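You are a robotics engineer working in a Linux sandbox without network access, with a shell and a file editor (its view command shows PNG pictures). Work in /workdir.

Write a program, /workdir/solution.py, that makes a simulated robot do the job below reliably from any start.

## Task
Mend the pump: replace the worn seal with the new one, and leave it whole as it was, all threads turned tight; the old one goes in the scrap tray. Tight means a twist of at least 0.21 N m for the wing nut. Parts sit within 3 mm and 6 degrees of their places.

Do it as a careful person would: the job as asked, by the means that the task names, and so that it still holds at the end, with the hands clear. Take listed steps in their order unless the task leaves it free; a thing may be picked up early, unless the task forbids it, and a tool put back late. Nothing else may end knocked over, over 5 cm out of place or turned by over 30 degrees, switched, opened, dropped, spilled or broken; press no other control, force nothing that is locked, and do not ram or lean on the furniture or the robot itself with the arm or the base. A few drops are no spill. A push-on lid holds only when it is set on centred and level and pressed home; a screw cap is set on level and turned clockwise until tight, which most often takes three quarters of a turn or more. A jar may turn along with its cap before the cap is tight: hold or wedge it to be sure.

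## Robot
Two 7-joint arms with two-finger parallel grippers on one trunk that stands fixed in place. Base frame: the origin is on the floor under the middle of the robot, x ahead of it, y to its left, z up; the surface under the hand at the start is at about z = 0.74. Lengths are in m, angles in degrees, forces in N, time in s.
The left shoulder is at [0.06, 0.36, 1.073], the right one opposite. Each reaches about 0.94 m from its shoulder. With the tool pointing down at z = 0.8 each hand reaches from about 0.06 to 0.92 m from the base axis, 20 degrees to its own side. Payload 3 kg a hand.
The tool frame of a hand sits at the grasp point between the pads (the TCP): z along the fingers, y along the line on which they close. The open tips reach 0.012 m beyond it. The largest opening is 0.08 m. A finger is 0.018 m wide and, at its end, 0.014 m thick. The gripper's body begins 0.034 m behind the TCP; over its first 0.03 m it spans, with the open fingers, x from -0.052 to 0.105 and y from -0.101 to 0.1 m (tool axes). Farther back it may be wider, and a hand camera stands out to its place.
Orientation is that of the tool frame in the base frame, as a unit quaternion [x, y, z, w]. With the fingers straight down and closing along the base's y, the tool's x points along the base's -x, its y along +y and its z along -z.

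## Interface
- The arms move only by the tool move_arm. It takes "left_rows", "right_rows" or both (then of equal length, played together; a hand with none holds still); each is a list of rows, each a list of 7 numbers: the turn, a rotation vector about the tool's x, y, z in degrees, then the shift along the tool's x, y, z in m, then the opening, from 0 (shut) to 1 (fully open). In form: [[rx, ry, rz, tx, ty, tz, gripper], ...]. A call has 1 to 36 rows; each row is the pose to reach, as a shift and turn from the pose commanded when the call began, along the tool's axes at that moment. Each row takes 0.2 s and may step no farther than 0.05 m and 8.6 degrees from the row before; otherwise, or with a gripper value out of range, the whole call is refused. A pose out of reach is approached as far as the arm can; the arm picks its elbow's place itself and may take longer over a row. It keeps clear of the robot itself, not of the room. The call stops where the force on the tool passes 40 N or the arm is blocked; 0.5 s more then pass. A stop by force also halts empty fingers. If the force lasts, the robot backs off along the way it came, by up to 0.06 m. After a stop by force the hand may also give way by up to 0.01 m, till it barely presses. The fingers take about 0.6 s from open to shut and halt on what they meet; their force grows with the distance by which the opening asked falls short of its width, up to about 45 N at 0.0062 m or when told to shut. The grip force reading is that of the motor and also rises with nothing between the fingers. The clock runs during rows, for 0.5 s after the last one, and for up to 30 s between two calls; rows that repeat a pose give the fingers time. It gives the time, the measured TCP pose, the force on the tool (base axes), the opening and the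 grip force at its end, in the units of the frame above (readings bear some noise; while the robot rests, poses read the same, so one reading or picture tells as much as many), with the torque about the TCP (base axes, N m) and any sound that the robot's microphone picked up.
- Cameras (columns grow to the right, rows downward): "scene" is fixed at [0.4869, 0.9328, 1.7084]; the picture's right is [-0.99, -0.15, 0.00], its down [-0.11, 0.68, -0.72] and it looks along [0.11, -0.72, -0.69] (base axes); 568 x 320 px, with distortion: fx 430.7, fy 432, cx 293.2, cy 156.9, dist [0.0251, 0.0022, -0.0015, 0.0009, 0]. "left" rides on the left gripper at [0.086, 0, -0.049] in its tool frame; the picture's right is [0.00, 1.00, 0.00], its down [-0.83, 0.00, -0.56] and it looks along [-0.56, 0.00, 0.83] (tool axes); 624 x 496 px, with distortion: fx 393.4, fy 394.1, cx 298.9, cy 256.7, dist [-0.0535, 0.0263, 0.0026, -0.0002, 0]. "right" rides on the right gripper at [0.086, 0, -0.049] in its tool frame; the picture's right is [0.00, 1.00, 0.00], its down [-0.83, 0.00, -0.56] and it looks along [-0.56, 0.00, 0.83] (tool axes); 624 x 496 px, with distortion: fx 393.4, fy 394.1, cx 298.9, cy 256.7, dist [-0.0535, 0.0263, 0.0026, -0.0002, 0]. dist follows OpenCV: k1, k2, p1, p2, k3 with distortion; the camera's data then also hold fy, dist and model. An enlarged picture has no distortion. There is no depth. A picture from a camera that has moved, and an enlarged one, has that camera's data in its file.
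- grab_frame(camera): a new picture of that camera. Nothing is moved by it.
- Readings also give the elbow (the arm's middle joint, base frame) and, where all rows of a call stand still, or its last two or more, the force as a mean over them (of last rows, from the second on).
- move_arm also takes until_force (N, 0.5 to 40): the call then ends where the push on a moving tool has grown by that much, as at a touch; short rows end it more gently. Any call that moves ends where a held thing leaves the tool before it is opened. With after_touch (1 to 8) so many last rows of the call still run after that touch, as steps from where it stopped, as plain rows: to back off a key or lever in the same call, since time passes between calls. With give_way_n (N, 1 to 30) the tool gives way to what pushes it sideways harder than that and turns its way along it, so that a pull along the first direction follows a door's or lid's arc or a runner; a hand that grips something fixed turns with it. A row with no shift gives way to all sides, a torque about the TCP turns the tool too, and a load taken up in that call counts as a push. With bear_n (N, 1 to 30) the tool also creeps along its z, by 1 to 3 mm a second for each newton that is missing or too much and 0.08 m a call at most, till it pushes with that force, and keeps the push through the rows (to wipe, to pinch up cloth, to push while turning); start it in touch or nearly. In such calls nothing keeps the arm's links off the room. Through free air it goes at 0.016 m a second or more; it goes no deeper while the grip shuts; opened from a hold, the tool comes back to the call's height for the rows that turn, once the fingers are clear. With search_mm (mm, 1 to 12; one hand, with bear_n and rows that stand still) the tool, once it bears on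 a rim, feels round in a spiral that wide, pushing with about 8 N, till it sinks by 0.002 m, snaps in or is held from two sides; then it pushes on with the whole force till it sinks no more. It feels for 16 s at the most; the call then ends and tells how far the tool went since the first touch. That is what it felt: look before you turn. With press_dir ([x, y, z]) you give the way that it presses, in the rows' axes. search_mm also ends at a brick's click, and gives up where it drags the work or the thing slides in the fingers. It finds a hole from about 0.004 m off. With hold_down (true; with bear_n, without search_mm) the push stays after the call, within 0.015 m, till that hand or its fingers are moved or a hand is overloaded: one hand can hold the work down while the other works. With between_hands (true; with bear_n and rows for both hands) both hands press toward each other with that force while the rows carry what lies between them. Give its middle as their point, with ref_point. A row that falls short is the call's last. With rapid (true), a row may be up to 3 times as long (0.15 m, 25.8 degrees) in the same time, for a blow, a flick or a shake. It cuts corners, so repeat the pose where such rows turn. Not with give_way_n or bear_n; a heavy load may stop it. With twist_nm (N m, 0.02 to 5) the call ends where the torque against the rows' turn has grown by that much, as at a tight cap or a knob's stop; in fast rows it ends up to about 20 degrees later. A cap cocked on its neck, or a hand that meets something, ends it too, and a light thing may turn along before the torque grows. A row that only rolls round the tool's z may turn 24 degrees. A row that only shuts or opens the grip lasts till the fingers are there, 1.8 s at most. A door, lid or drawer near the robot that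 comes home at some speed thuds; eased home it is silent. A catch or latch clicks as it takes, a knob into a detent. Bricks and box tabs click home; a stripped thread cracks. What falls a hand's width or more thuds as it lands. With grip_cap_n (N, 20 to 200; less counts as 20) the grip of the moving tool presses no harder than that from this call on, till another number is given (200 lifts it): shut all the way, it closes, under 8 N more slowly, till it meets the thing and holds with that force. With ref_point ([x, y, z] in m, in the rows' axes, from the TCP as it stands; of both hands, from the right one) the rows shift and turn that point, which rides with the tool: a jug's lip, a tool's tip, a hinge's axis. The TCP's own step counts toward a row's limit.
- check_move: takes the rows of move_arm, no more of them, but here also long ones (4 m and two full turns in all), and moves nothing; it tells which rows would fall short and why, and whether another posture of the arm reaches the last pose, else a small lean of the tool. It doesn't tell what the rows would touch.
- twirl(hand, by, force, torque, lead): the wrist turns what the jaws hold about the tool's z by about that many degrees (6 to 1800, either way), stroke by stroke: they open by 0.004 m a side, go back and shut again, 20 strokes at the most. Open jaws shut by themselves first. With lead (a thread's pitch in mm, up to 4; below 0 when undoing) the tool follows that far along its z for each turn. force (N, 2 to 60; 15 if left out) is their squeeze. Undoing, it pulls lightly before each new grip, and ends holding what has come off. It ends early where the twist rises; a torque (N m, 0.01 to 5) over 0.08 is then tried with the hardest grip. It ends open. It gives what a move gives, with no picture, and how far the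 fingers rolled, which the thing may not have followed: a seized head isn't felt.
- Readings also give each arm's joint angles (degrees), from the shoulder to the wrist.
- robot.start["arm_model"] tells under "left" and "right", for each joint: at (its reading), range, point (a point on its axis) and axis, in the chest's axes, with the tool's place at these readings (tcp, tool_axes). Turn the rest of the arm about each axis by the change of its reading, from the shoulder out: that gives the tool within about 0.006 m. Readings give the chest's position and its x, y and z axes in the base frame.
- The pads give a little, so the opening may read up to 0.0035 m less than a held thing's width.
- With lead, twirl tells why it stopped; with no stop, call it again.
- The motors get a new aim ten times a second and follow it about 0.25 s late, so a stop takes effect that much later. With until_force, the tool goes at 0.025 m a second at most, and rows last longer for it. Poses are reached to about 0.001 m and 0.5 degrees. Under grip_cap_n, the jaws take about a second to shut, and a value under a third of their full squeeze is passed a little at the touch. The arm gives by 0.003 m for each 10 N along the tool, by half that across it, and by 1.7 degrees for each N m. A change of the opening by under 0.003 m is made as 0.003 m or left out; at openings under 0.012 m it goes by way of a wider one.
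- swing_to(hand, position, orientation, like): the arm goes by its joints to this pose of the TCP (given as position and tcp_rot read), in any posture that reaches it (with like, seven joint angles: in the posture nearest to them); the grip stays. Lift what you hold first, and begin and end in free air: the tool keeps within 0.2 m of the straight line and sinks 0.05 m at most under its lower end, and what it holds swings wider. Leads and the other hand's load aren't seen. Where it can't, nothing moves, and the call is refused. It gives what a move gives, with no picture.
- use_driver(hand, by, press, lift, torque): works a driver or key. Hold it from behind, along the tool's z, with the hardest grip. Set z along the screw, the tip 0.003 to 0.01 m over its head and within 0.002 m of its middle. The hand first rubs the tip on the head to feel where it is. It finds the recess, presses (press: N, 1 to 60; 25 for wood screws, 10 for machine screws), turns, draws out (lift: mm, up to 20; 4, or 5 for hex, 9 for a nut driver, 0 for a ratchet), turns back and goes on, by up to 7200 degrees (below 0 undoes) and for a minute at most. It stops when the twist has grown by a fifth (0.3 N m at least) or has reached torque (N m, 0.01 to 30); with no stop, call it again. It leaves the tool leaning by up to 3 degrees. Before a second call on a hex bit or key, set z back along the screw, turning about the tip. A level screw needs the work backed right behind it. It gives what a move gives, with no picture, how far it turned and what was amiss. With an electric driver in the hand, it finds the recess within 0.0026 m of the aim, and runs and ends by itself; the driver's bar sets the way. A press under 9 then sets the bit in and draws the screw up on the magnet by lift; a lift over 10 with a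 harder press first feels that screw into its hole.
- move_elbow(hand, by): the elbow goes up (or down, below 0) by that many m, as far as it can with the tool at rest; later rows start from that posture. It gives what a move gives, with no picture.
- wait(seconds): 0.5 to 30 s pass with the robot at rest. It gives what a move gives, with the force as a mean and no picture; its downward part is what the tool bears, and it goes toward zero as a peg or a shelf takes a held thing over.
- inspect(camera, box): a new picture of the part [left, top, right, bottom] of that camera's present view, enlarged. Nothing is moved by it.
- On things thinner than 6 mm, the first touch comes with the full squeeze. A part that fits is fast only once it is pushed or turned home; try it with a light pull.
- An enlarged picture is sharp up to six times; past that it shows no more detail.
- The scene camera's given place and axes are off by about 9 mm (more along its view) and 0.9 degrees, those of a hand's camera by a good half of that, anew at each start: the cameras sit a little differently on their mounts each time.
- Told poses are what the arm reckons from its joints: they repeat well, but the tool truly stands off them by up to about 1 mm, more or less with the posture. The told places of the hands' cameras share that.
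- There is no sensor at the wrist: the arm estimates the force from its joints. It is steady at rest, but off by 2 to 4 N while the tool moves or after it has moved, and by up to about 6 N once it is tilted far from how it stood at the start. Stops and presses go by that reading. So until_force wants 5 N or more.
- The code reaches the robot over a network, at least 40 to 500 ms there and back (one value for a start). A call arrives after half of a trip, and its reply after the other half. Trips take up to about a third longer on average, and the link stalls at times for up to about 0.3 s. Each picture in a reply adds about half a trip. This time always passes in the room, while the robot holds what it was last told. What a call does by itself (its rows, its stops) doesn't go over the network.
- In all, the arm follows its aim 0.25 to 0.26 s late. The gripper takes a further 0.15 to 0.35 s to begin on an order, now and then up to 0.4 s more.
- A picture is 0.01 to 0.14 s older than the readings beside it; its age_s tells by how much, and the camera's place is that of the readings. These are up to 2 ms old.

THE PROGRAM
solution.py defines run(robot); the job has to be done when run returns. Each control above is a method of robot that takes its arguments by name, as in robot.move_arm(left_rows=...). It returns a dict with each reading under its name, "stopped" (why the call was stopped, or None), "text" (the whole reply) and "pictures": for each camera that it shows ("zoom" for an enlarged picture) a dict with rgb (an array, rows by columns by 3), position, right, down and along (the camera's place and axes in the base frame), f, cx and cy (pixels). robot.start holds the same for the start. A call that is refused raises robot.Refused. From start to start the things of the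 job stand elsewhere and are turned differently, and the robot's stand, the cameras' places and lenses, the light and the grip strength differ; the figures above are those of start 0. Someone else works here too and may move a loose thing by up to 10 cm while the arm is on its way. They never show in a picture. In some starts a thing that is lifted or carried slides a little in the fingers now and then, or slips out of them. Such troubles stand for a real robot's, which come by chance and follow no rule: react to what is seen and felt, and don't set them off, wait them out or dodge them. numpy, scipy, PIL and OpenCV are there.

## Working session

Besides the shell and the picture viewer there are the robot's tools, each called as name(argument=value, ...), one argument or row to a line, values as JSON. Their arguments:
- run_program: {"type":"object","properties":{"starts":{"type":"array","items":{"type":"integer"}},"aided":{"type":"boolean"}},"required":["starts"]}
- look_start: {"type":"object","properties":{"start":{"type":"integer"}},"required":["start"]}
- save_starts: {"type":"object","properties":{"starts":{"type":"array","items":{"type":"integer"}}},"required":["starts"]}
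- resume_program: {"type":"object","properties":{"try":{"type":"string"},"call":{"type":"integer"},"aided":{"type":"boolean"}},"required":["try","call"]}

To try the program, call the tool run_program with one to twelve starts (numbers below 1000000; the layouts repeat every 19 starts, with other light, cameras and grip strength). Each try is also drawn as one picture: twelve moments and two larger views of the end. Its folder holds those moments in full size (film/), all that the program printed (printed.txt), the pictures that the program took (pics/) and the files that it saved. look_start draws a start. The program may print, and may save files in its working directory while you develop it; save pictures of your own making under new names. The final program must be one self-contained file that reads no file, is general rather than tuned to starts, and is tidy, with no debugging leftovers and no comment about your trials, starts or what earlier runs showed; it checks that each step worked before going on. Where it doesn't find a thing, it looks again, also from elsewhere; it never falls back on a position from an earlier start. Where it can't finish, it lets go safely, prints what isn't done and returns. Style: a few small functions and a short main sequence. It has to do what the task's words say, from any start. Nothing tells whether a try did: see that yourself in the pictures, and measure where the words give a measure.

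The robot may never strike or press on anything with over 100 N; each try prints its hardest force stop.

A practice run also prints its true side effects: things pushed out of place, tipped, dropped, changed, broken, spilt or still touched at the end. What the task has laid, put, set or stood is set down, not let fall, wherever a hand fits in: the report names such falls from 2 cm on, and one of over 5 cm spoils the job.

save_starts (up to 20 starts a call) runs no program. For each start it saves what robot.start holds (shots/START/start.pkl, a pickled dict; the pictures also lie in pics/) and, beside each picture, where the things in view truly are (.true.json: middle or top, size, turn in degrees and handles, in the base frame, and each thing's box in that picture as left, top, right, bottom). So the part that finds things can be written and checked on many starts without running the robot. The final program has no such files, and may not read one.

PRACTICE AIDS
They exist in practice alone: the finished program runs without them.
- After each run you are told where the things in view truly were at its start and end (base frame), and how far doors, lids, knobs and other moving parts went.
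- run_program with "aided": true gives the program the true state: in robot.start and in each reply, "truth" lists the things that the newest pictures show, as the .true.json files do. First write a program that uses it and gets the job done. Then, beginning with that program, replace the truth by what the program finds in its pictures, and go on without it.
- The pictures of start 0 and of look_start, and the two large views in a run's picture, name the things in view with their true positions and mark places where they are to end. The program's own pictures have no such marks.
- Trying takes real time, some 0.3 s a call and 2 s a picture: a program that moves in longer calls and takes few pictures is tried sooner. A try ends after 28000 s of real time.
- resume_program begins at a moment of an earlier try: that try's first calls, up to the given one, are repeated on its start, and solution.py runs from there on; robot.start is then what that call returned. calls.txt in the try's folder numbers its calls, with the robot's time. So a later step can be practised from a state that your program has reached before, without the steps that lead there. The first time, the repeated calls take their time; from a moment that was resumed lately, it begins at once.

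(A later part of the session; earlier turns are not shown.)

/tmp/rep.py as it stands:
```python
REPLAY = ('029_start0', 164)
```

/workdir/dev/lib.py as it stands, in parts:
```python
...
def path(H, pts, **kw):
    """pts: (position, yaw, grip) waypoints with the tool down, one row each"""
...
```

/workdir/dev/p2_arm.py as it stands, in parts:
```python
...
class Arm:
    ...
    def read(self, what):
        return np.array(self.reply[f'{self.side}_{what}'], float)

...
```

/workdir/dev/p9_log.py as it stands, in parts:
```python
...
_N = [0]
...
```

```bash
cd /workdir/dev; cat p4_job.py p9_log.py; cat build.sh resume.sh
```

```text
# The job

def calibrate(views, pump, free):
    """Fit the camera's mount, and the free axes of the pump's pose, to pictures of the whole pump."""
    starts = [search(view, replace(pump, symmetry=30), 0.025)[1] for view in views]
    matches = [view.match(pump.shape, start, 0.004) for view, start in zip(views, starts)]
    pose = adjust(views, pump.shape, matches, pump.pose, 0.02, free, True)
    return fit(views, pump.shape, pose, 0.004, free, True)


def agreement(views, thing):
    return np.mean([view.agreement(thing.shape, thing.pose) for view in views])


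def find_pump(bench):
    left, pump = bench.left, replace(bench.pump, shape=WHOLE_PUMP, symmetry=90, pose=upright(0.65, 0.1, bench.height))
    for x, y in ((0.38, 0.3), (0.38, 0.0), (0.54, 0.1)):
        bench.travel(left, np.array([x, y, 1.1, 0, 0, 0]))
        bench.views.insert(0, left.look())
    bench.wood = np.median(bench.views[0].log, axis=(0, 1))
    for view in bench.views:
        score, pose = search(view, pump, 0.35, bench.wood)
        if score > 0.33:
            return replace(pump, pose=pose)
    raise Trouble('the pump is nowhere to be seen')


def measure_pump(bench, pump):
    """Calibrate the left camera on the pump, and feel how high the pump stands."""
    left, views = bench.left, []
    for x, y, z, yaw in ((-0.06, -0.13, 0.32, 0), (-0.06, 0.13, 0.32, 0), (-0.03, 0.03, 0.2, 70), (-0.04, 0, 0.2, 0),
                         (0, -0.03, 0.2, -80), (0, 0, 0.21, -170), (0, 0, 0.16, -110), (0, 0, 0.16, 20)):
        left.move([*(pump.pose[:3, 3] + (x, y, z)), 0, 0, yaw])
        views.append(left.look(carry(pump.pose, pump.shape.middle), 0.2 if z > 0.3 else 0.09))
    pump.pose = calibrate(views, pump, (0, 1, 5))
    pump = max((replace(pump, pose=pump.pose @ upright(yaw=turn)) for turn in range(0, 360, 90)),
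               key=lambda turned: agreement(views, turned))
    top = np.array([*carry(pump.pose, (0, 0, 0.114 + TIP)), 0, 0, 20])
    left.move(shifted(top, z=0.012), opening=0.022)
    if left.lower(shifted(top, z=-0.015), 5, 0.0015):
        raise Trouble('the top of the pump cannot be felt')
    pump.pose[2, 3] = bench.height = left.read('position')[2] - TIP - 0.114
    left.move(shifted(top, z=0.05))
    pump.pose = calibrate(views, pump, (0, 1, 5))
    if agreement(views, pump) < 0.45:
        raise Trouble('the pictures do not show the pump clearly')
    left.mount = views[0].mount
    bench.views += views[:2]
    for view in bench.views:
        view.mount = left.mount
    return pump


def survey(bench):
    pump = measure_pump(bench, find_pump(bench))
    bench.pump.pose = pump.pose
    for part in bench.things.values():
        if part.seat is not None and part.name != 'new seal':
            part.pose = bench.seat(part)
    for name, ahead in (('leaflet', 0.15), ('tray', 0), ('new seal', 0)):
        thing = bench.things[name]
        thing.pose = upright(*pump.pose[:3, 3] + (ahead, 0, 0))
        for view in bench.views:
            view.blockers = [*map(replace, bench.others(thing)), *view.blockers[-2:]]
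        seen, pose = max((bench.spot(view, thing, 0.33) for view in bench.views[:1] + bench.views[3:]), key=lambda found: found[0])
        if seen > SEEN:
            thing.pose = pose
        else:
            bench.hunt(thing)
    views = []
    for x, y, yaw in ((-0.05, -0.17, 80), (-0.14, -0.1, 50), (-0.14, -0.1, 15)):
        bench.travel(bench.right, np.array([*(pump.pose[:3, 3] + (x, y, 0.22)), 0, 0, yaw]))
        views.append(bench.right.look(carry(pump.pose, pump.shape.middle), 0.11))
    calibrate(views, pump, ())
    bench.right.mount = views[0].mount


def regrip(arm, aim, gap):
    """Steps that let go of a wing nut, swing back over its wings and shut on it again at an aim."""
    here, above = shifted(aim, yaw=arm.aim[5] - aim[5]), shifted(aim, z=0.018)
    swing = [shifted(here, z=0.018), *line(shifted(here, z=0.018), above, turn=22.5), above, aim, aim]
    return [(here, 0), (here, gap)] + [(each, gap) for each in swing] + [(aim, 0)]


def stroke(start, turn):
    """Steps that turn a nut and follow its thread."""
    return [(aim, 0) for aim in line(start, shifted(start, z=PITCH * turn / 360, yaw=turn), turn=22.5)]


def comes_along(arm, steps):
    """Run steps and then pull a little. Tells whether the hand rose, or what it holds is fast."""
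    pulled = shifted(steps[-1][0], z=0.0045)
    if not arm.play(steps + [(pulled, 0)]):
        raise Trouble(f'the {arm.load.name} jams: {arm.reply["stopped"]}')
    return arm.read('position')[2] > pulled[2] - 0.0015 and arm.holds()


def stroke_end(nut):
    """The higher yaw of a nut's strokes: there the fingers open past the casing's neck, not against it."""
    outward = np.degrees(np.arctan2(nut.seat[1, 3], nut.seat[0, 3]))
    return np.clip((outward + 60) % 180 - 60, -20, 80)


def nut_aim(bench, nut, low):
    """The aim for gripping a nut across its wings, with a yaw between low and half a turn more."""
    return np.array([*carry(nut.pose, (0, 0, nut.grip)), 0, 0, low + (yaw_of(nut.pose) - low) % 180])


def see_on_pump(bench, part, yaw=-20):
    """Check by sight that a part sits at its place in the pump."""
    for yaw in (yaw, yaw - 90, yaw + 90):
        bench.travel(bench.left, np.array([*carry(bench.seat(part), (0, 0, part.grip + HOVER)), 0, 0, yaw]))
        if bench.sight(bench.left, part, 0.004):
            return np.linalg.norm(part.pose[:3, 3] - bench.seat(part)[:3, 3]) < 0.002
    return False


def unscrew(bench, nut):
    left = bench.left
    if not see_on_pump(bench, nut):
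        raise Trouble(f'the {nut.name} is not on its stud')
    bench.take(left, nut, nut_aim(bench, nut, stroke_end(nut) - 200))
    aim, steps = shifted(left.aim, *(bench.seat(nut)[:2, 3] - left.aim[:2])), []
    bottom = aim[2]
    for _ in range(20):
        steps += stroke(aim, stroke_end(nut) - aim[5])
        if aim[2] - bottom < THREAD - 0.001:
            left.play(steps)
        elif comes_along(left, steps):
            left.move(shifted(left.aim, z=0.015))
            return
        aim = shifted(steps[-1][0], yaw=-180)
        steps = regrip(left, aim, nut.opening)
    raise Trouble(f'the {nut.name} does not come off')


def lift_off(bench, part):
    left = bench.left
    bench.take(left, part, np.array([*carry(part.pose, (0, 0, part.grip)), 0, 0, -20]))
    clear = shifted(left.aim, z=bench.height + 0.103 - part.pose[2, 3])
    if not left.move(clear, step=0.004) or not left.holds():
        raise Trouble(f'the {part.name} does not come off')


def pull_off_seal(bench, seal):
    """Take the worn seal from under the impeller with the right hand. Tells whether it was there."""
    left, right = bench.left, bench.right
    bench.travel(left, np.array([0.45, 0, bench.height + 0.18, 0, 0, -90]))
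    left.move(left.aim + (0, 0, 0, -90, 0, 0))
    foot = (left.pose() @ left.hold)[:3, 3]
    aim = np.array([*(foot - (0, seal.grip, 0)), 90, 0, 90])
    bench.travel(right, shifted(aim, y=-0.1), 0.048)
    right.settle(backed(aim, 0.018))
    right.lower(aim)
    if abs(right.grip(0) - seal.width) < 0.003:
        right.load, right.hold = seal, between(upright(z=seal.grip) @ DOWN, np.eye(4))
    right.move(backed(aim, 0.015), step=0.003)
    right.move(backed(aim, 0.12), [0.45, -0.2, aim[2], 0, 0, 60])
    left.move(left.aim * (1, 1, 1, 0, 0, 1))
    return right.holds()


def scrap(bench, seal):
    right, tray = bench.right, bench.things['tray']
    places = [tray.pose @ upright(*shift[:2], 0.004) for shift in sorted(grid(0.02, 0.02), key=np.linalg.norm)]
    aim = bench.approach(right, places)
    if not bench.sight(right, tray, 0.015):
        raise Trouble('the tray is not where it was')
    bench.set_down(right, aim)
    if not bench.sight(right, seal):
        raise Trouble('the worn seal is not in the tray')


def still_held(bench, arm):
    part, pose = arm.load, arm.pose() @ arm.hold
    view = arm.look(carry(pose, part.shape.middle), part.shape.radius + 0.004)
    seen = fit([view], part.shape, pose, 0.0015, (0, 1, 2, 3, 4, 5) if part.symmetry else (0, 1, 2, 3, 4))
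    slid = np.abs(view.project(part.shape.skin, seen) - view.project(part.shape.skin, pose)).mean() / view.scale(part.shape, pose)
    print('   in hand: %.2f -> %.2f slid %.2f mm' % (view.agreement(part.shape, pose), view.agreement(part.shape, seen), slid * 1000), between(pose, seen)[:3, 3] * 1000, turn_of(between(pose, seen)))
    return True


def bring(bench, part, above):
    """Fetch a part and hold it with its foot at a height over the bench, in line with its seat."""
    left = bench.left
    while True:
        arm = bench.pick(part, left, bench.right)
        if arm is left and np.abs(left.aim[3:5]).max() < 2:
            break
        bench.park(arm)
    turns = np.arange(0, 360, 60 if part.symmetry == 60 else 360 if part.symmetry == 360 else 5)
    aims = [left.aim_for(bench.seat(part) @ upright(yaw=turn) @ np.linalg.inv(left.hold)) for turn in turns]
    aim = min(aims, key=lambda each: abs(each[5] - (stroke_end(part) if part.symmetry == 180 else -20)))
    over = shifted(aim, z=above - part.seat[2, 3])
    bench.travel(left, over)
    left.settle(over)
    still_held(bench, left)
    return aim


def slide_on(bench, part):
    left = bench.left
    aim = bring(bench, part, 0.099)
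    left.lower(shifted(aim, z=-0.001), 14)
    left.move(shifted(aim, z=-0.003))
    if left.read('position')[2] > aim[2] + 0.001:
        raise Trouble(f'the {part.name} does not go home')
    left.move(aim)
    part.pose = bench.seat(part)
    bench.let_go(left, part)
    if not see_on_pump(bench, part):
        raise Trouble(f'the {part.name} is not in its place')


def press_on(bench, part):
    left = bench.left
    aim = bring(bench, part, 0.094)
    left.lower(aim, 10, 0.002)
    for depth in np.arange(0.006, 0.02, 0.0015):
        left.move(shifted(aim, z=-depth), step=0.002)
        if left.reply.get('heard') or left.reply['stopped']:
            break
    if comes_along(left, [(aim, 0)]):
        raise Trouble(f'the {part.name} does not go home')
    left.move(aim)
    part.pose = bench.seat(part)
    bench.let_go(left, part)


def screw_on(bench, nut):
    left = bench.left
    seated = bring(bench, nut, 0.091)
    aim = shifted(seated, z=0.0063)
    left.lower(aim, 10, 0.002)
    steps = stroke(aim, -180)
    if comes_along(left, steps):
        raise Trouble(f'the {nut.name} does not take the thread')
    for _ in range(18):
        aim = shifted(steps[-1][0], yaw=180)
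        steps = stroke(aim, -180)
        left.play(regrip(left, aim, nut.opening))
        if not left.play(steps, twist_nm=0.35):
            break
    nut.pose = bench.seat(nut) @ upright(yaw=left.aim[5])
    bench.let_go(left, nut)
    tighten(bench, nut)


def tighten(bench, nut):
    left = bench.left
    if not see_on_pump(bench, nut, np.clip(left.aim[5], -100, -20)):
        raise Trouble(f'the {nut.name} is not down on the casing')
    aim = shifted(nut_aim(bench, nut, -120), z=0.0075)
    bench.travel(left, backed(aim, 0.02))
    left.settle(backed(aim, 0.02))
    left.lower(aim)
    left.grip(0)
    for _ in range(14):
        left.move(shifted(left.aim, yaw=-5))
        if left.read('wrist_torque')[2] > 0.65:
            break
    else:
        raise Trouble(f'the {nut.name} does not get tight')
    bench.let_go(left, nut)


def persist(step, bench, part):
    for tries_left in reversed(range(4)):
        try:
            return step(bench, part)
        except Dropped as trouble:
            if not tries_left:
                raise
            print(trouble)
            bench.hunt(part)


def mend(bench):
    left, things = bench.left, bench.things
    nuts = [thing for name, thing in things.items() if name.startswith('wing nut')]
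    survey(bench)
    for nut in nuts:
        unscrew(bench, nut)
        bench.park(left)
    for name in ('casing', 'retainer'):
        lift_off(bench, things[name])
        bench.park(left)
    things['worn seal'].pose = None
    lift_off(bench, things['impeller'])
    if not pull_off_seal(bench, things['worn seal']):
        raise Trouble('no seal under the impeller')
    bench.park(left)
    scrap(bench, things['worn seal'])
    persist(slide_on, bench, things['new seal'])
    persist(slide_on, bench, things['impeller'])
    persist(press_on, bench, things['retainer'])
    persist(slide_on, bench, things['casing'])
    for nut in reversed(nuts):
        persist(screw_on, bench, nut)


def run(robot):
    bench = Bench(robot)
    try:
        mend(bench)
        print('The pump is mended.')
    except Trouble as trouble:
        print('Not finished:', trouble)
    for arm in (bench.left, bench.right):
        if not arm.load:
            bench.travel(arm, arm.home, alone=False)


# ---- development log, not part of the final program
np.set_printoptions(precision=4, suppress=True, linewidth=200)
import sys as _sys
_N = [0]
import pickle as _pk
REPLAY = None
def _read(path):
    out = []
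    with open(path + '/log.pkl', 'rb') as f:
        try:
            while True: out.append(_pk.load(f))
        except EOFError: return out
class _Tape:
    def __init__(self, robot):
        self.robot, self.Refused, self.out = robot, robot.Refused, open('log.pkl', 'wb')
        self.old = _read('/workdir/runs/' + REPLAY[0])[:REPLAY[1] + 1] if REPLAY else []
        self.start = self.call('start', {})
    def call(self, name, k):
        if self.old:
            n0, k0, r = self.old.pop(0)
            if n0 != name: raise SystemExit('replay diverges at %d: %s vs %s' % (_N[0] + 1, n0, name))
            for key in k:
                if key.endswith('rows') and (np.shape(k[key]) != np.shape(k0.get(key)) or np.abs((np.array(k[key]) - k0[key]) * [1, 1, 1, 1000, 1000, 1000, 10]).max() > 0.3): print('  !! replay differs at', _N[0] + 1)
            r = {**r, 'pictures': {c: {**p, 'rgb': cv2.imdecode(p['rgb'], 1)} for c, p in r.get('pictures', {}).items()}}
        else:
            r = self.robot.start if name == 'start' else getattr(self.robot, name)(**k)
        _pk.dump((name, k, {**r, 'pictures': {c: {**p, 'rgb': cv2.imencode('.png', np.asarray(p['rgb']))[1]} for c, p in (r.get('pictures') or {}).items()}}), self.out); self.out.flush()
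        return r
    def __getattr__(self, name): return lambda **k: self.call(name, k)
class _Proxy:
    def __init__(self, robot): self.robot = _Tape(robot); self.start, self.Refused = self.robot.start, robot.Refused
    def move_arm(self, **k):
        r = self.robot.move_arm(**k); _N[0] += 1
        s = 'left' if 'left_rows' in k else 'right'; f = _sys._getframe(2); names = []
        while f and len(names) < 3: names.append(f.f_code.co_name); f = f.f_back
        q = Rotation.from_quat(r[s + '_tcp_rot']).as_matrix(); P = np.eye(4); P[:3, :3] = q
        print('  %d %.0fs %s %s n%d' % (_N[0], r['clock'], s[0], '<'.join(names), len(k[s + '_rows'])), np.array(r[s + '_position']), aim_of(P, -60 if s == 'left' else 60)[3:].round(1), 'F', r[s + '_wrist_force'], 'Tz', r[s + '_wrist_torque'][2], 'gap', r[s + '_finger_gap'], r.get('heard') or '', (r['stopped'] or '')[:110])
        return r
    def swing_to(self, **k):
        r = self.robot.swing_to(**k); _N[0] += 1
        print('  %d swing err' % _N[0], ((np.array(r[k['hand'] + '_position']) - k['position']) * 1000).round(1), r['stopped'] or '')
        return r
    def inspect(self, **k):
        r = self.robot.inspect(**k); _N[0] += 1
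        if 'truth' in r and 0: print('      truth', '; '.join('%s %s y%s t%s' % (t['name'], t['centre'], t.get('yaw'), t.get('tilt')) for t in r['truth'] if 'centre' in t and t['name'] != 'leaflet'))
        return r
_spot = Bench.spot
def _spot2(self, view, thing, span, *a):
    r = _spot(self, view, thing, span, *a)
    print('    %d spot %s span %.3f agree %.2f' % (_N[0], thing.name, span, r[0]), r[1][:3, 3], 'yaw %.1f' % yaw_of(r[1]), 'moved', ((r[1][:3, 3] - thing.pose[:3, 3]) * 1000).round(1))
    return r
Bench.spot = _spot2
_cal = calibrate
def calibrate(views, pump, free):
    p = _cal(views, pump, free)
    print('    calib', p[:3, 3], 'yaw %.2f' % yaw_of(p), 'mount', views[0].mount[:3, 3] * 1000, turn_of(views[0].mount), np.round([v.agreement(pump.shape, p) for v in views], 2))
    return p
_run = run
def run(robot):
    _run(_Proxy(robot))
#!/bin/bash
cd /workdir/dev; cat p1_vision.py p2_arm.py p3_bench.py p4_job.py "$@" > ../solution.py; python3 -m pyflakes ../solution.py 2>/dev/null; python3 -c "exec(open('/workdir/solution.py').read()); make_things()"; wc -l ../solution.py
#!/bin/bash
# resume.sh RUN CALL: build a solution that replays the tape up to CALL and then goes on live
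cd /workdir/dev; echo "REPLAY = ('$1', $2)" > /tmp/rep.py; ./build.sh p9_log.py /tmp/rep.py
```

```bash
cd /workdir/dev; cat spots.py replay.py; cat x2.py; ls ../runs | tail -40; nproc; free -g
```

```text
"""spots(run) -> list of (call, name, view, prior pose, found pose), and the bench; replays a tape offline"""
import sys, os, io, contextlib
src = ''.join(open('/workdir/dev/' + f).read() for f in ('p1_vision.py', 'p2_arm.py', 'p3_bench.py', 'p4_job.py', 'p9_log.py'))
exec(compile(src, 'solution', 'exec'))
def overlay(v, items, name, z=1.5):
    im = cv2.resize((np.exp(v.log)-12).round().clip(0,255).astype(np.uint8)[:, :, ::-1].copy(), None, fx=z, fy=z, interpolation=cv2.INTER_CUBIC)
    for (shape, pose), col in zip(items, [(0, 255, 0), (255, 0, 255), (0, 255, 255), (0, 255, 255)]):
        pts, px, _ = v.outline(shape, pose)
        for p in px[v.shows(pts,pose)]: cv2.circle(im, (int(((p[0] + .5) * z - .5) * 16), int(((p[1] + .5) * z - .5) * 16)), 24, col, -1, cv2.LINE_AA, 4)
    cv2.imwrite('/tmp/rp/' + name + '.png', im)
def views(run):
    """call -> View for each inspect of a tape, with the mounts that the run printed"""
    import re
    L = _read('/workdir/runs/' + run); txt = open('/workdir/runs/' + run + '/printed.txt').read()
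    cal = [np.array(' '.join(m).split(), float) for m in re.findall(r'mount \[(.*?)\] \[(.*?)\]', txt)]
    mounts = {'left': frame(cal[1][:3] / 1000, cal[1][3:]), 'right': frame(cal[2][:3] / 1000, cal[2][3:])}
    class R: pass
    dec = lambda r: {**r, 'pictures': {c: {**p, 'rgb': cv2.imdecode(p['rgb'], 1)} for c, p in r.get('pictures', {}).items()}}
    robot = R(); robot.start = dec(L[0][2]); arms = {s: Arm(robot, s) for s in mounts}; out = {}
    for i, (n, k, r) in enumerate(L):
        if n == 'inspect':
            a = arms[k['camera']]; a.mount = mounts[a.side]; robot.inspect = lambda **k: dec(r)
            out[i] = a.look(); out[i].tool = a.pose(); out[i].truth = r.get('truth')
        elif 'left_position' in r:
            for a in arms.values():
                if a.side + '_rows' in k or k.get('hand') == a.side: a.reply = r
    return out
os.makedirs('/tmp/rp', exist_ok=True)
"""python3 replay.py RUN [first_call_to_draw last]: replays a tape through the present code, drawing each spot"""
import sys, os, glob
run = sys.argv[1]; lo = int(sys.argv[2]) if len(sys.argv) > 2 else 0; hi = int(sys.argv[3]) if len(sys.argv) > 3 else 10**6
os.makedirs('/tmp/rp', exist_ok=True); os.chdir('/tmp/rp')
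for f in glob.glob('*.png'): os.remove(f)
src = ''.join(open('/workdir/dev/' + f).read() for f in ('p1_vision.py', 'p2_arm.py', 'p3_bench.py', 'p4_job.py', 'p9_log.py'))
name = run
exec(compile(src, 'solution', 'exec'))
REPLAY = (name, hi)
def overlay(v, items, name):
    im = cv2.resize((np.exp(v.log)-12).round().clip(0,255).astype(np.uint8)[:, :, ::-1].copy(), None, fx=1.5, fy=1.5, interpolation=cv2.INTER_CUBIC)
    for (shape, pose), col in zip(items, [(0, 255, 0), (255, 0, 255), (0, 255, 255), (0, 255, 255)]):
        pts, px, _ = v.outline(shape, pose)
        for p in px[v.shows(pts,pose)]: cv2.circle(im, (int((p[0] * 1.5 + 0.25) * 16), int((p[1] * 1.5 + .25) * 16)), 30, col, -1, cv2.LINE_AA, 4)
    cv2.imwrite('/tmp/rp/' + name + '.png', im)
_s3 = Bench.spot
def _spot3(self, view, thing, span, *a):
    r = _s3(self, view, thing, span, *a)
    if _N[0] >= lo: overlay(view, [(thing.shape, r[1]), (thing.shape, thing.pose)] + [(b.shape, b.pose) for b in view.blockers[-2:]], '%03d' % _N[0])
    return r
Bench.spot = _spot3
class Dead:
    class Refused(Exception): pass
    def __getattr__(self, n): raise SystemExit('end of tape')
run(Dead())

np.set_printoptions(precision=1, suppress=True, linewidth=200)
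def run(robot):
    a = Arm(robot, 'left'); rng = np.random.default_rng(0); b = Arm(robot, 'right'); b.move(b.home)
    def seal(cam='left'):
        for cam in (cam, 'scene'):
            for t in robot.grab_frame(camera=cam)['truth']:
                if t['name'] == 'new seal': return t
    a.move(a.home)
    t = seal('scene')
    if t is None: print('no seal'); return
    pump = np.array([x['centre'] for x in robot.grab_frame(camera='scene')['truth'] if 'casing' in x['name']][0])
    places = [pump[:2] + (-.2, .15), pump[:2] + (-.2, -.1)]
    for k in range(12):
        c = np.array(t['centre'])
        aim = np.array([c[0], c[1], .7555, 0, 0, 0])
        if not a.reaches(aim) or np.linalg.norm(c[:2] - pump[:2]) < .14 or c[0] > pump[0] + .05 or c[2] < .7: print('cannot', t); return
        a.move(shifted(a.aim, z=.92 - a.aim[2]), shifted(aim, z=.165), shifted(aim, z=.015), opening=.04); a.lower(aim); g = a.grip(0)
        t0 = a.reply['clock']
        if g < .01: print(k, 'missed'); a.move(shifted(aim, z=.1), opening=.04); t = seal(); continue
        to = np.array([*places[k % 2], .7555, 0, 0, 0]); out = []
        for w in (shifted(aim, z=.1), shifted(to, z=.1), shifted(to, z=.012)):
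            ok = a.move(w); t = seal()
            if not ok or a.read('finger_gap') < .01:
                print(k, 'DROP at %.1f s' % (a.reply['clock'] - t0), a.read('position') * 1000, 'from', c * 1000, 'to', to[:2] * 1000, a.reply.get('heard'), a.reply['stopped'], t and (t['centre'], t.get('tilt'))); break
            out.append('%s t%s g%.1f' % ((np.array(t['centre']) - a.read('position')) * 1000, t.get('tilt'), a.read('finger_gap') * 1000) if t else None)
        else:
            a.lower(shifted(to, z=-.0005), 6, .002); a.grip(.04)
        print(k, out)
        a.move(shifted(a.aim, z=.08), opening=.04); t = seal()
        if t is None: print('lost'); return
016_start0
017_start0
018_start0
019_start0
020_start13
020_start14
020_start23
020_start24
020_start32
020_start33
020_start4
020_start5
021_start0
021_start101
021_start106
021_start17
021_start208
021_start3
022_start0
023_start1
024_start0
025_start0
026_start0
027_start0
028_start0
029_start0
030_start0
031_start0
031_start1
031_start10
031_start11
031_start12
031_start13
031_start14
031_start2
031_start4
031_start5
031_start7
031_start9
032_start0
2
               total        used        free      shared  buff/cache   available
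Mem:               3           0           3           0           0           3
Swap:              0           0           0
```

```bash
cd /workdir/dev; python3 - <<'E'
s=open('p9_log.py').read()
s=s.replace("_N = [0]\n","""_N = [0]
_print = print
_LOG = []
def print(*a, **k):
    if not _LOG: _LOG.append(open('log.txt', 'w'))
    _print(*a, **k, file=_LOG[0], flush=True)
    if not str(a[0]).startswith(' '): _print('%d' % _N[0], *a, **k)
""")
open('p9_log.py','w').write(s)
s=open('spots.py').read()
s=s.replace("txt = open('/workdir/runs/' + run + '/printed.txt').read()","txt = ''.join(open(f).read() for f in ['/workdir/runs/' + run + '/' + n for n in ('log.txt', 'printed.txt')] if os.path.exists(f))")
open('spots.py','w').write(s)
E
./build.sh p9_log.py
```

```text
1013 ../solution.py
```

run_program(
  starts=[4,9,11,13],
)

```text
start 4: the program ran to its end; ended at 470 s after 165 calls; force stops 0; side effects: ps impeller is still touched; picture: runs/033_start4/film.png
truly, at the start (base frame, m): new seal middle [0.691, -0.028, 0.747], turned 32.0 degrees; three eared casing middle [0.676, 0.16, 0.823], turned -90.0 degrees; impeller retainer middle [0.675, 0.16, 0.828], turned -90.0 degrees; wing nut middle [0.726, 0.16, 0.826], turned -90.0 degrees; wing nut middle [0.653, 0.206, 0.826], turned -90.0 degrees; wing nut middle [0.653, 0.114, 0.826], turned -90.0 degrees; scrap top [0.548, 0.119, 0.744], turned 92.0 degrees; scrap tray middle [0.548, 0.119, 0.751], turned 92.0 degrees
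truly, at the end (base frame, m): new seal middle [0.691, -0.028, 0.747], turned 32.0 degrees; vaned impeller middle [0.449, 0.0, 0.908], turned -161.0 degrees; three eared casing middle [0.535, -0.1, 0.771], turned -92.0 degrees; impeller retainer middle [0.454, 0.22, 0.747], turned -89.0 degrees; wing nut middle [0.474, 0.32, 0.748], turned -15.0 degrees; wing nut middle [0.495, 0.26, 0.748], turned -15.0 degrees; wing nut middle [0.554, 0.34, 0.748], turned -14.0 degrees; scrap top [0.548, 0.119, 0.744], turned 92.0 degrees; scrap tray middle [0.548, 0.119, 0.751], turned 92.0 degrees
164 Not finished: no seal under the impeller

start 9: the program ran to its end; ended at 486 s after 163 calls; force stops 0; side effects: ps impeller is still touched; picture: runs/033_start9/film.png
truly, at the start (base frame, m): new seal middle [0.667, 0.271, 0.747], turned -58.0 degrees; three eared casing middle [0.626, 0.11, 0.823], turned -90.0 degrees; impeller retainer middle [0.625, 0.11, 0.828], turned -90.0 degrees; wing nut middle [0.676, 0.11, 0.826], turned -90.0 degrees; wing nut middle [0.603, 0.156, 0.826], turned -90.0 degrees; wing nut middle [0.603, 0.064, 0.826], turned -90.0 degrees; scrap top [0.613, -0.048, 0.744], turned 125.0 degrees; scrap tray middle [0.613, -0.048, 0.751], turned 125.0 degrees; leaflet middle [0.888, -0.016, 0.873], turned -93.0 degrees
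truly, at the end (base frame, m): new seal middle [0.667, 0.271, 0.747], turned -58.0 degrees; vaned impeller middle [0.45, 0.001, 0.908], turned -163.0 degrees; three eared casing middle [0.767, 0.41, 0.771], turned -92.0 degrees; wing nut middle [0.445, 0.15, 0.748], turned -15.0 degrees; wing nut middle [0.446, 0.21, 0.748], turned -14.0 degrees; wing nut middle [0.505, 0.291, 0.748], turned -14.0 degrees; scrap top [0.613, -0.048, 0.744], turned 125.0 degrees; scrap tray middle [0.613, -0.048, 0.751], turned 125.0 degrees; leaflet middle [0.888, -0.016, 0.873], turned -93.0 degrees
162 Not finished: no seal under the impeller

start 11: the program ran to its end; ended at 813 s after 337 calls; force stops 0; side effects: none; picture: runs/033_start11/film.png
truly, at the start (base frame, m): new seal middle [0.657, 0.157, 0.747], turned 103.0 degrees; three eared casing middle [0.726, 0.01, 0.823], turned -90.0 degrees; wing nut middle [0.776, 0.01, 0.826], turned -90.0 degrees; wing nut middle [0.703, 0.056, 0.826], turned -90.0 degrees; wing nut middle [0.703, -0.036, 0.826], turned -90.0 degrees; scrap top [0.601, -0.11, 0.744], turned -14.0 degrees; scrap tray middle [0.601, -0.11, 0.751], turned -14.0 degrees
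truly, at the end (base frame, m): new seal middle [0.726, 0.01, 0.796], turned 102.0 degrees; three eared casing middle [0.726, 0.01, 0.823], turned -91.0 degrees; wing nut middle [0.776, 0.01, 0.826], turned -35.0 degrees; wing nut middle [0.545, 0.11, 0.748], turned -14.0 degrees; wing nut middle [0.703, -0.036, 0.83], turned 74.0 degrees; worn seal middle [0.601, -0.111, 0.751], turned 111.0 degrees; scrap top [0.601, -0.11, 0.744], turned -14.0 degrees
335 Not finished: the wing nut 2 is not down on the casing

start 13: the program ran to its end; ended at 533 s after 171 calls; force stops 0; side effects: ps worn is still touched; picture: runs/033_start13/film.png
truly, at the start (base frame, m): new seal middle [0.609, 0.214, 0.747], turned 60.0 degrees; three eared casing middle [0.626, 0.06, 0.823], turned -90.0 degrees; impeller retainer middle [0.625, 0.06, 0.828], turned -90.0 degrees; wing nut middle [0.676, 0.06, 0.826], turned -90.0 degrees; wing nut middle [0.603, 0.106, 0.826], turned -90.0 degrees; wing nut middle [0.603, 0.014, 0.826], turned -90.0 degrees; scrap top [0.685, -0.19, 0.744], turned -90.0 degrees; scrap tray middle [0.685, -0.19, 0.751], turned -90.0 degrees
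truly, at the end (base frame, m): new seal middle [0.609, 0.214, 0.747], turned 60.0 degrees; vaned impeller middle [0.544, 0.3, 0.749], turned -90.0 degrees; three eared casing middle [0.486, -0.181, 0.771], turned -91.0 degrees; impeller retainer middle [0.425, 0.219, 0.747], turned -89.0 degrees; wing nut middle [0.444, 0.099, 0.748], turned -15.0 degrees; wing nut middle [0.444, 0.16, 0.748], turned -15.0 degrees; wing nut middle [0.504, 0.24, 0.748], turned -14.0 degrees; worn seal middle [0.684, -0.188, 0.801], turned 84.0 degrees; scrap top [0.685, -0.19, 0.744], turned -90.0 degrees; scrap tray middle [0.685, -0.19, 0.751], turned -90.0 degrees; leaflet middle [0.851, 0.148, 0.873], turned -82.0 degrees
170 Not finished: the tray is not where it was
```

```bash
cd /workdir/runs; tail -22 033_start4/log.txt | cut -c1-220; echo; tail -20 033_start9/log.txt | cut -c1-220; echo; tail -25 033_start13/log.txt | cut -c1-220
```

```text
  145 424s l grip<let_go<set_down n2 [0.4538 0.2205 0.754 ] [ -0.1   0.  -20. ] F [-0.7, -1.7, 0.3] Tz -0.03 gap 0.0285  
  146 425s l move<let_go<set_down n3 [0.4539 0.2207 0.8033] [ -0.1   0.  -20. ] F [0.8, -0.7, -1.1] Tz 0.04 gap 0.0285  
  147 427s l move<travel<take n10 [0.6745 0.1598 0.8745] [ -0.1   0.  -20. ] F [-0.8, 0.3, -0.7] Tz 0.01 gap 0.0285  
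    148 spot impeller span 0.008 agree 0.64 [0.6755 0.1599 0.8027] yaw 0.3 moved [0.8 0.1 0. ]
  149 429s l move<settle<take n2 [0.6757 0.1595 0.8464] [ -0.1   0.1 -19.6] F [1.1, 0.0, -0.8] Tz -0.12 gap 0.0285  
  150 swing err [0.5 0.  0. ] 
  151 432s l move<lower<take n9 [0.6756 0.1605 0.824 ] [ -0.1   0.1 -19.5] F [-0.8, -1.6, -0.1] Tz 0.06 gap 0.0285  
  152 433s l grip<take<lift_off n2 [0.6756 0.1603 0.8239] [ -0.1   0.1 -19.5] F [-0.5, -1.1, -0.1] Tz 0.03 gap 0.0179  
    153 spot impeller span 0.004 agree 0.60 [0.6762 0.1599 0.8027] yaw 5.4 moved [0.7 0.  0. ]
  154 436s l move<lift_off<mend n11 [0.6756 0.1596 0.8644] [ -0.1   0.1 -19.5] F [0.2, -1.6, -2.2] Tz -0.23 gap 0.0179  
  155 440s l move<travel<pull_off_seal n15 [0.4503 0.0003 0.9197] [  0.1   0.2 -89.9] F [1.6, -1.2, -1.7] Tz 0.08 gap 0.0179  
  156 443s l move<pull_off_seal<mend n14 [0.4504 0.0003 0.9198] [-90.  -0. -90.] F [-2.3, 0.2, -3.7] Tz 0.25 gap 0.0179 thud 
  157 451s r move<travel<pull_off_seal n32 [ 0.4496 -0.1364  0.92  ] [90.   0.4 90.2] F [3.4, -3.1, 5.4] Tz 0.42 gap 0.048  
  158 452s r move<settle<pull_off_seal n4 [ 0.4494 -0.0538  0.9201] [90. -0. 90.] F [3.5, -3.6, 2.6] Tz 0.42 gap 0.048  
  159 swing err [ 0.3 -0.7 -0. ] 
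  160 455s r move<lower<pull_off_seal n7 [ 0.4502 -0.0369  0.9204] [90. -0. 90.] F [4.5, -3.0, 3.6] Tz 0.47 gap 0.048  
  161 456s r grip<pull_off_seal<mend n2 [ 0.4502 -0.0366  0.9204] [90. -0. 90.] F [4.5, -3.0, 5.9] Tz 0.45 gap 0.0  
  162 458s r move<pull_off_seal<mend n6 [ 0.4501 -0.0513  0.9204] [90. -0. 90.] F [4.0, -2.9, 4.5] Tz 0.38 gap 0.0  
  163 463s r move<pull_off_seal<mend n22 [ 0.4503 -0.1998  0.9204] [-0.2  0.1 60.1] F [1.7, 0.1, 0.0] Tz 0.09 gap 0.0  
  164 467s l move<pull_off_seal<mend n14 [0.4503 0.0001 0.9194] [ -0.2  -0.3 -90.2] F [-0.1, -0.8, -0.8] Tz 0.01 gap 0.0179  
Not finished: no seal under the impeller
  165 470s r move<travel<run n15 [ 0.3602 -0.4199  1.0799] [-0.2  0.   0. ] F [-1.0, -2.2, -0.8] Tz 0.06 gap 0.0  

  145 441s l move<travel<take n11 [0.6247 0.1097 0.8742] [  0.1  -0.  -20. ] F [-1.1, 4.1, -0.2] Tz 0.03 gap 0.0285  
    146 spot impeller span 0.008 agree 0.59 [0.6255 0.1092 0.8028] yaw 1.1 moved [ 0.4 -0.5  0. ]
  147 443s l move<settle<take n2 [0.6254 0.1098 0.8462] [  0.1  -0.1 -19.1] F [-0.7, 2.2, 1.0] Tz 0.01 gap 0.0285  
  148 swing err [-0.1  0.5 -0.3] 
  149 446s l move<lower<take n9 [0.6254 0.1092 0.8242] [  0.1  -0.1 -19.1] F [0.6, 3.4, -0.4] Tz 0.07 gap 0.0285  
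  150 447s l grip<take<lift_off n2 [0.6255 0.1094 0.8242] [  0.1  -0.1 -19.1] F [1.3, 3.7, 0.2] Tz 0.06 gap 0.0179  
    151 spot impeller span 0.004 agree 0.49 [0.6258 0.1091 0.8028] yaw 30.2 moved [ 0.2 -0.1  0. ]
  152 451s l move<lift_off<mend n11 [0.6255 0.1095 0.8641] [  0.1  -0.1 -19.1] F [-0.6, 2.7, -1.4] Tz 0.09 gap 0.0179  
  153 454s l move<travel<pull_off_seal n15 [0.4496 0.0001 0.9199] [ -0.1  -0.1 -90.2] F [0.4, 2.1, 0.2] Tz 0.01 gap 0.0179  
  154 458s l move<pull_off_seal<mend n14 [0.4498 0.0003 0.9197] [-89.9  -0.4 -89.7] F [-0.1, -0.6, -1.7] Tz -0.01 gap 0.0179  
  155 466s r move<travel<pull_off_seal n33 [ 0.4492 -0.1363  0.9195] [89.9  0.1 90.1] F [0.0, -0.3, 0.4] Tz -0.01 gap 0.048  
  156 467s r move<settle<pull_off_seal n4 [ 0.4498 -0.0548  0.9198] [90. -0. 90.] F [-1.9, -1.8, 0.1] Tz -0.13 gap 0.048  
  157 swing err [ 0.  -0.2 -0.2] 
  158 470s r move<lower<pull_off_seal n7 [ 0.4499 -0.0364  0.9202] [90. -0. 90.] F [-0.7, -3.2, 1.7] Tz 0.03 gap 0.048 thud 
  159 472s r grip<pull_off_seal<mend n2 [ 0.4499 -0.0364  0.9201] [90. -0. 90.] F [-0.4, -3.1, 1.7] Tz 0.05 gap 0.0  
  160 474s r move<pull_off_seal<mend n6 [ 0.4493 -0.0514  0.9197] [90.   0.4 90.2] F [-0.6, 0.4, -0.4] Tz -0.01 gap 0.0  
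  161 479s r move<pull_off_seal<mend n22 [ 0.4502 -0.2004  0.9198] [ 0.  -0.3 60.1] F [0.1, -0.6, 0.6] Tz 0.17 gap 0.0  
  162 482s l move<pull_off_seal<mend n14 [0.4504 0.0002 0.9198] [ -0.2  -0.  -89.8] F [0.5, 4.0, -1.0] Tz 0.03 gap 0.0179  
Not finished: no seal under the impeller
  163 486s r move<travel<run n16 [ 0.3598 -0.4197  1.0796] [-0.1 -0.   0.1] F [-0.6, 1.4, 0.5] Tz 0.2 gap 0.0  

  148 swing err [0.1 0.2 0.6] 
  149 475s l move<lower<take n9 [0.625  0.0603 0.8239] [ -0.1   0.  -27.1] F [0.0, -0.3, 2.0] Tz 0.08 gap 0.0284  
  150 477s l grip<take<lift_off n2 [0.625  0.0601 0.824 ] [ -0.1   0.  -27.1] F [0.0, -0.7, 2.0] Tz 0.07 gap 0.0184  
    151 spot impeller span 0.004 agree 0.52 [0.6254 0.0602 0.8022] yaw 2.6 moved [ 0.5 -0.2  0. ]
  152 481s l move<lift_off<mend n11 [0.6251 0.061  0.8639] [ -0.1   0.  -27.1] F [-0.6, -0.2, -0.4] Tz 0.03 gap 0.0184  
  153 484s l move<travel<pull_off_seal n13 [ 0.4499 -0.0005  0.919 ] [  0.2   0.  -89.8] F [-0.4, 0.5, -0.9] Tz 0.03 gap 0.0184  
  154 488s l move<pull_off_seal<mend n14 [0.4499 0.0005 0.9194] [-89.9  -0.3 -89.8] F [-1.8, -2.7, 1.8] Tz -0.11 gap 0.0184  
  155 496s r move<travel<pull_off_seal n33 [ 0.4495 -0.1361  0.9192] [90.   0.2 90. ] F [2.0, -0.4, -0.6] Tz 0.27 gap 0.048  
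  156 497s r move<settle<pull_off_seal n4 [ 0.4494 -0.0543  0.9192] [89.9  0.1 89.9] F [0.6, -1.2, 0.1] Tz -0.13 gap 0.048  
  157 swing err [-0.6 -0.2 -0.4] 
  158 500s r move<lower<pull_off_seal n7 [ 0.4499 -0.0369  0.9196] [89.9  0.1 89.9] F [0.1, -1.4, 0.1] Tz 0.04 gap 0.048  
  159 502s r grip<pull_off_seal<mend n2 [ 0.4499 -0.037   0.9195] [90.   0.  89.8] F [0.5, -1.1, 0.6] Tz 0.03 gap 0.0217  
  160 504s r move<pull_off_seal<mend n6 [ 0.4503 -0.0513  0.9195] [89.9  0.2 89.9] F [0.7, 0.3, 0.1] Tz -0.02 gap 0.0216  
  161 509s r move<pull_off_seal<mend n22 [ 0.4504 -0.2002  0.9197] [-0.3 -0.  59.8] F [0.7, -0.5, 0.5] Tz -0.03 gap 0.0216  
  162 513s l move<pull_off_seal<mend n14 [ 0.45   -0.0003  0.9188] [ -0.1  -0.2 -90.1] F [-1.2, 0.0, -1.4] Tz 0.09 gap 0.0184  
  163 517s l move<travel<approach n15 [0.5435 0.3    0.8107] [ -0.1   0.2 -27. ] F [-1.2, 0.8, 1.0] Tz 0.12 gap 0.0184  
  164 518s l move<set_down<park n2 [0.5428 0.2998 0.7728] [ -0.1   0.1 -27. ] F [-1.9, 1.0, 0.2] Tz 0.06 gap 0.0184  
  165 520s l move<lower<set_down n8 [0.5438 0.2998 0.7614] [  0.1   0.1 -27. ] F [-1.1, 0.7, 3.7] Tz 0.19 gap 0.0183  
  166 522s l grip<let_go<set_down n2 [0.5431 0.2997 0.7603] [ -0.3  -0.2 -27.1] F [-0.6, 0.9, 1.5] Tz 0.17 gap 0.0293  
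  167 523s l move<let_go<set_down n3 [0.5431 0.2999 0.8105] [ -0.3  -0.2 -27. ] F [-0.4, 0.4, 0.3] Tz -0.03 gap 0.0293  
  168 527s l move<travel<travel n15 [0.3596 0.42   1.0798] [0.  0.1 0. ] F [-0.7, 0.5, 2.2] Tz 0.05 gap 0.0293  
  169 530s r move<travel<approach n12 [ 0.6836 -0.1878  0.8085] [ 0.   0.  15.2] F [-0.4, -1.3, -1.0] Tz 0.16 gap 0.0216  
    170 spot tray span 0.015 agree 0.38 [ 0.6869 -0.1895  0.7392] yaw -89.6 moved [ 3.5 -1.9  0. ]
Not finished: the tray is not where it was
  171 533s l move<travel<run n4 [0.3597 0.42   1.0799] [0.  0.1 0. ] F [-1.3, 0.4, 1.5] Tz 0.08 gap 0.0293  
```

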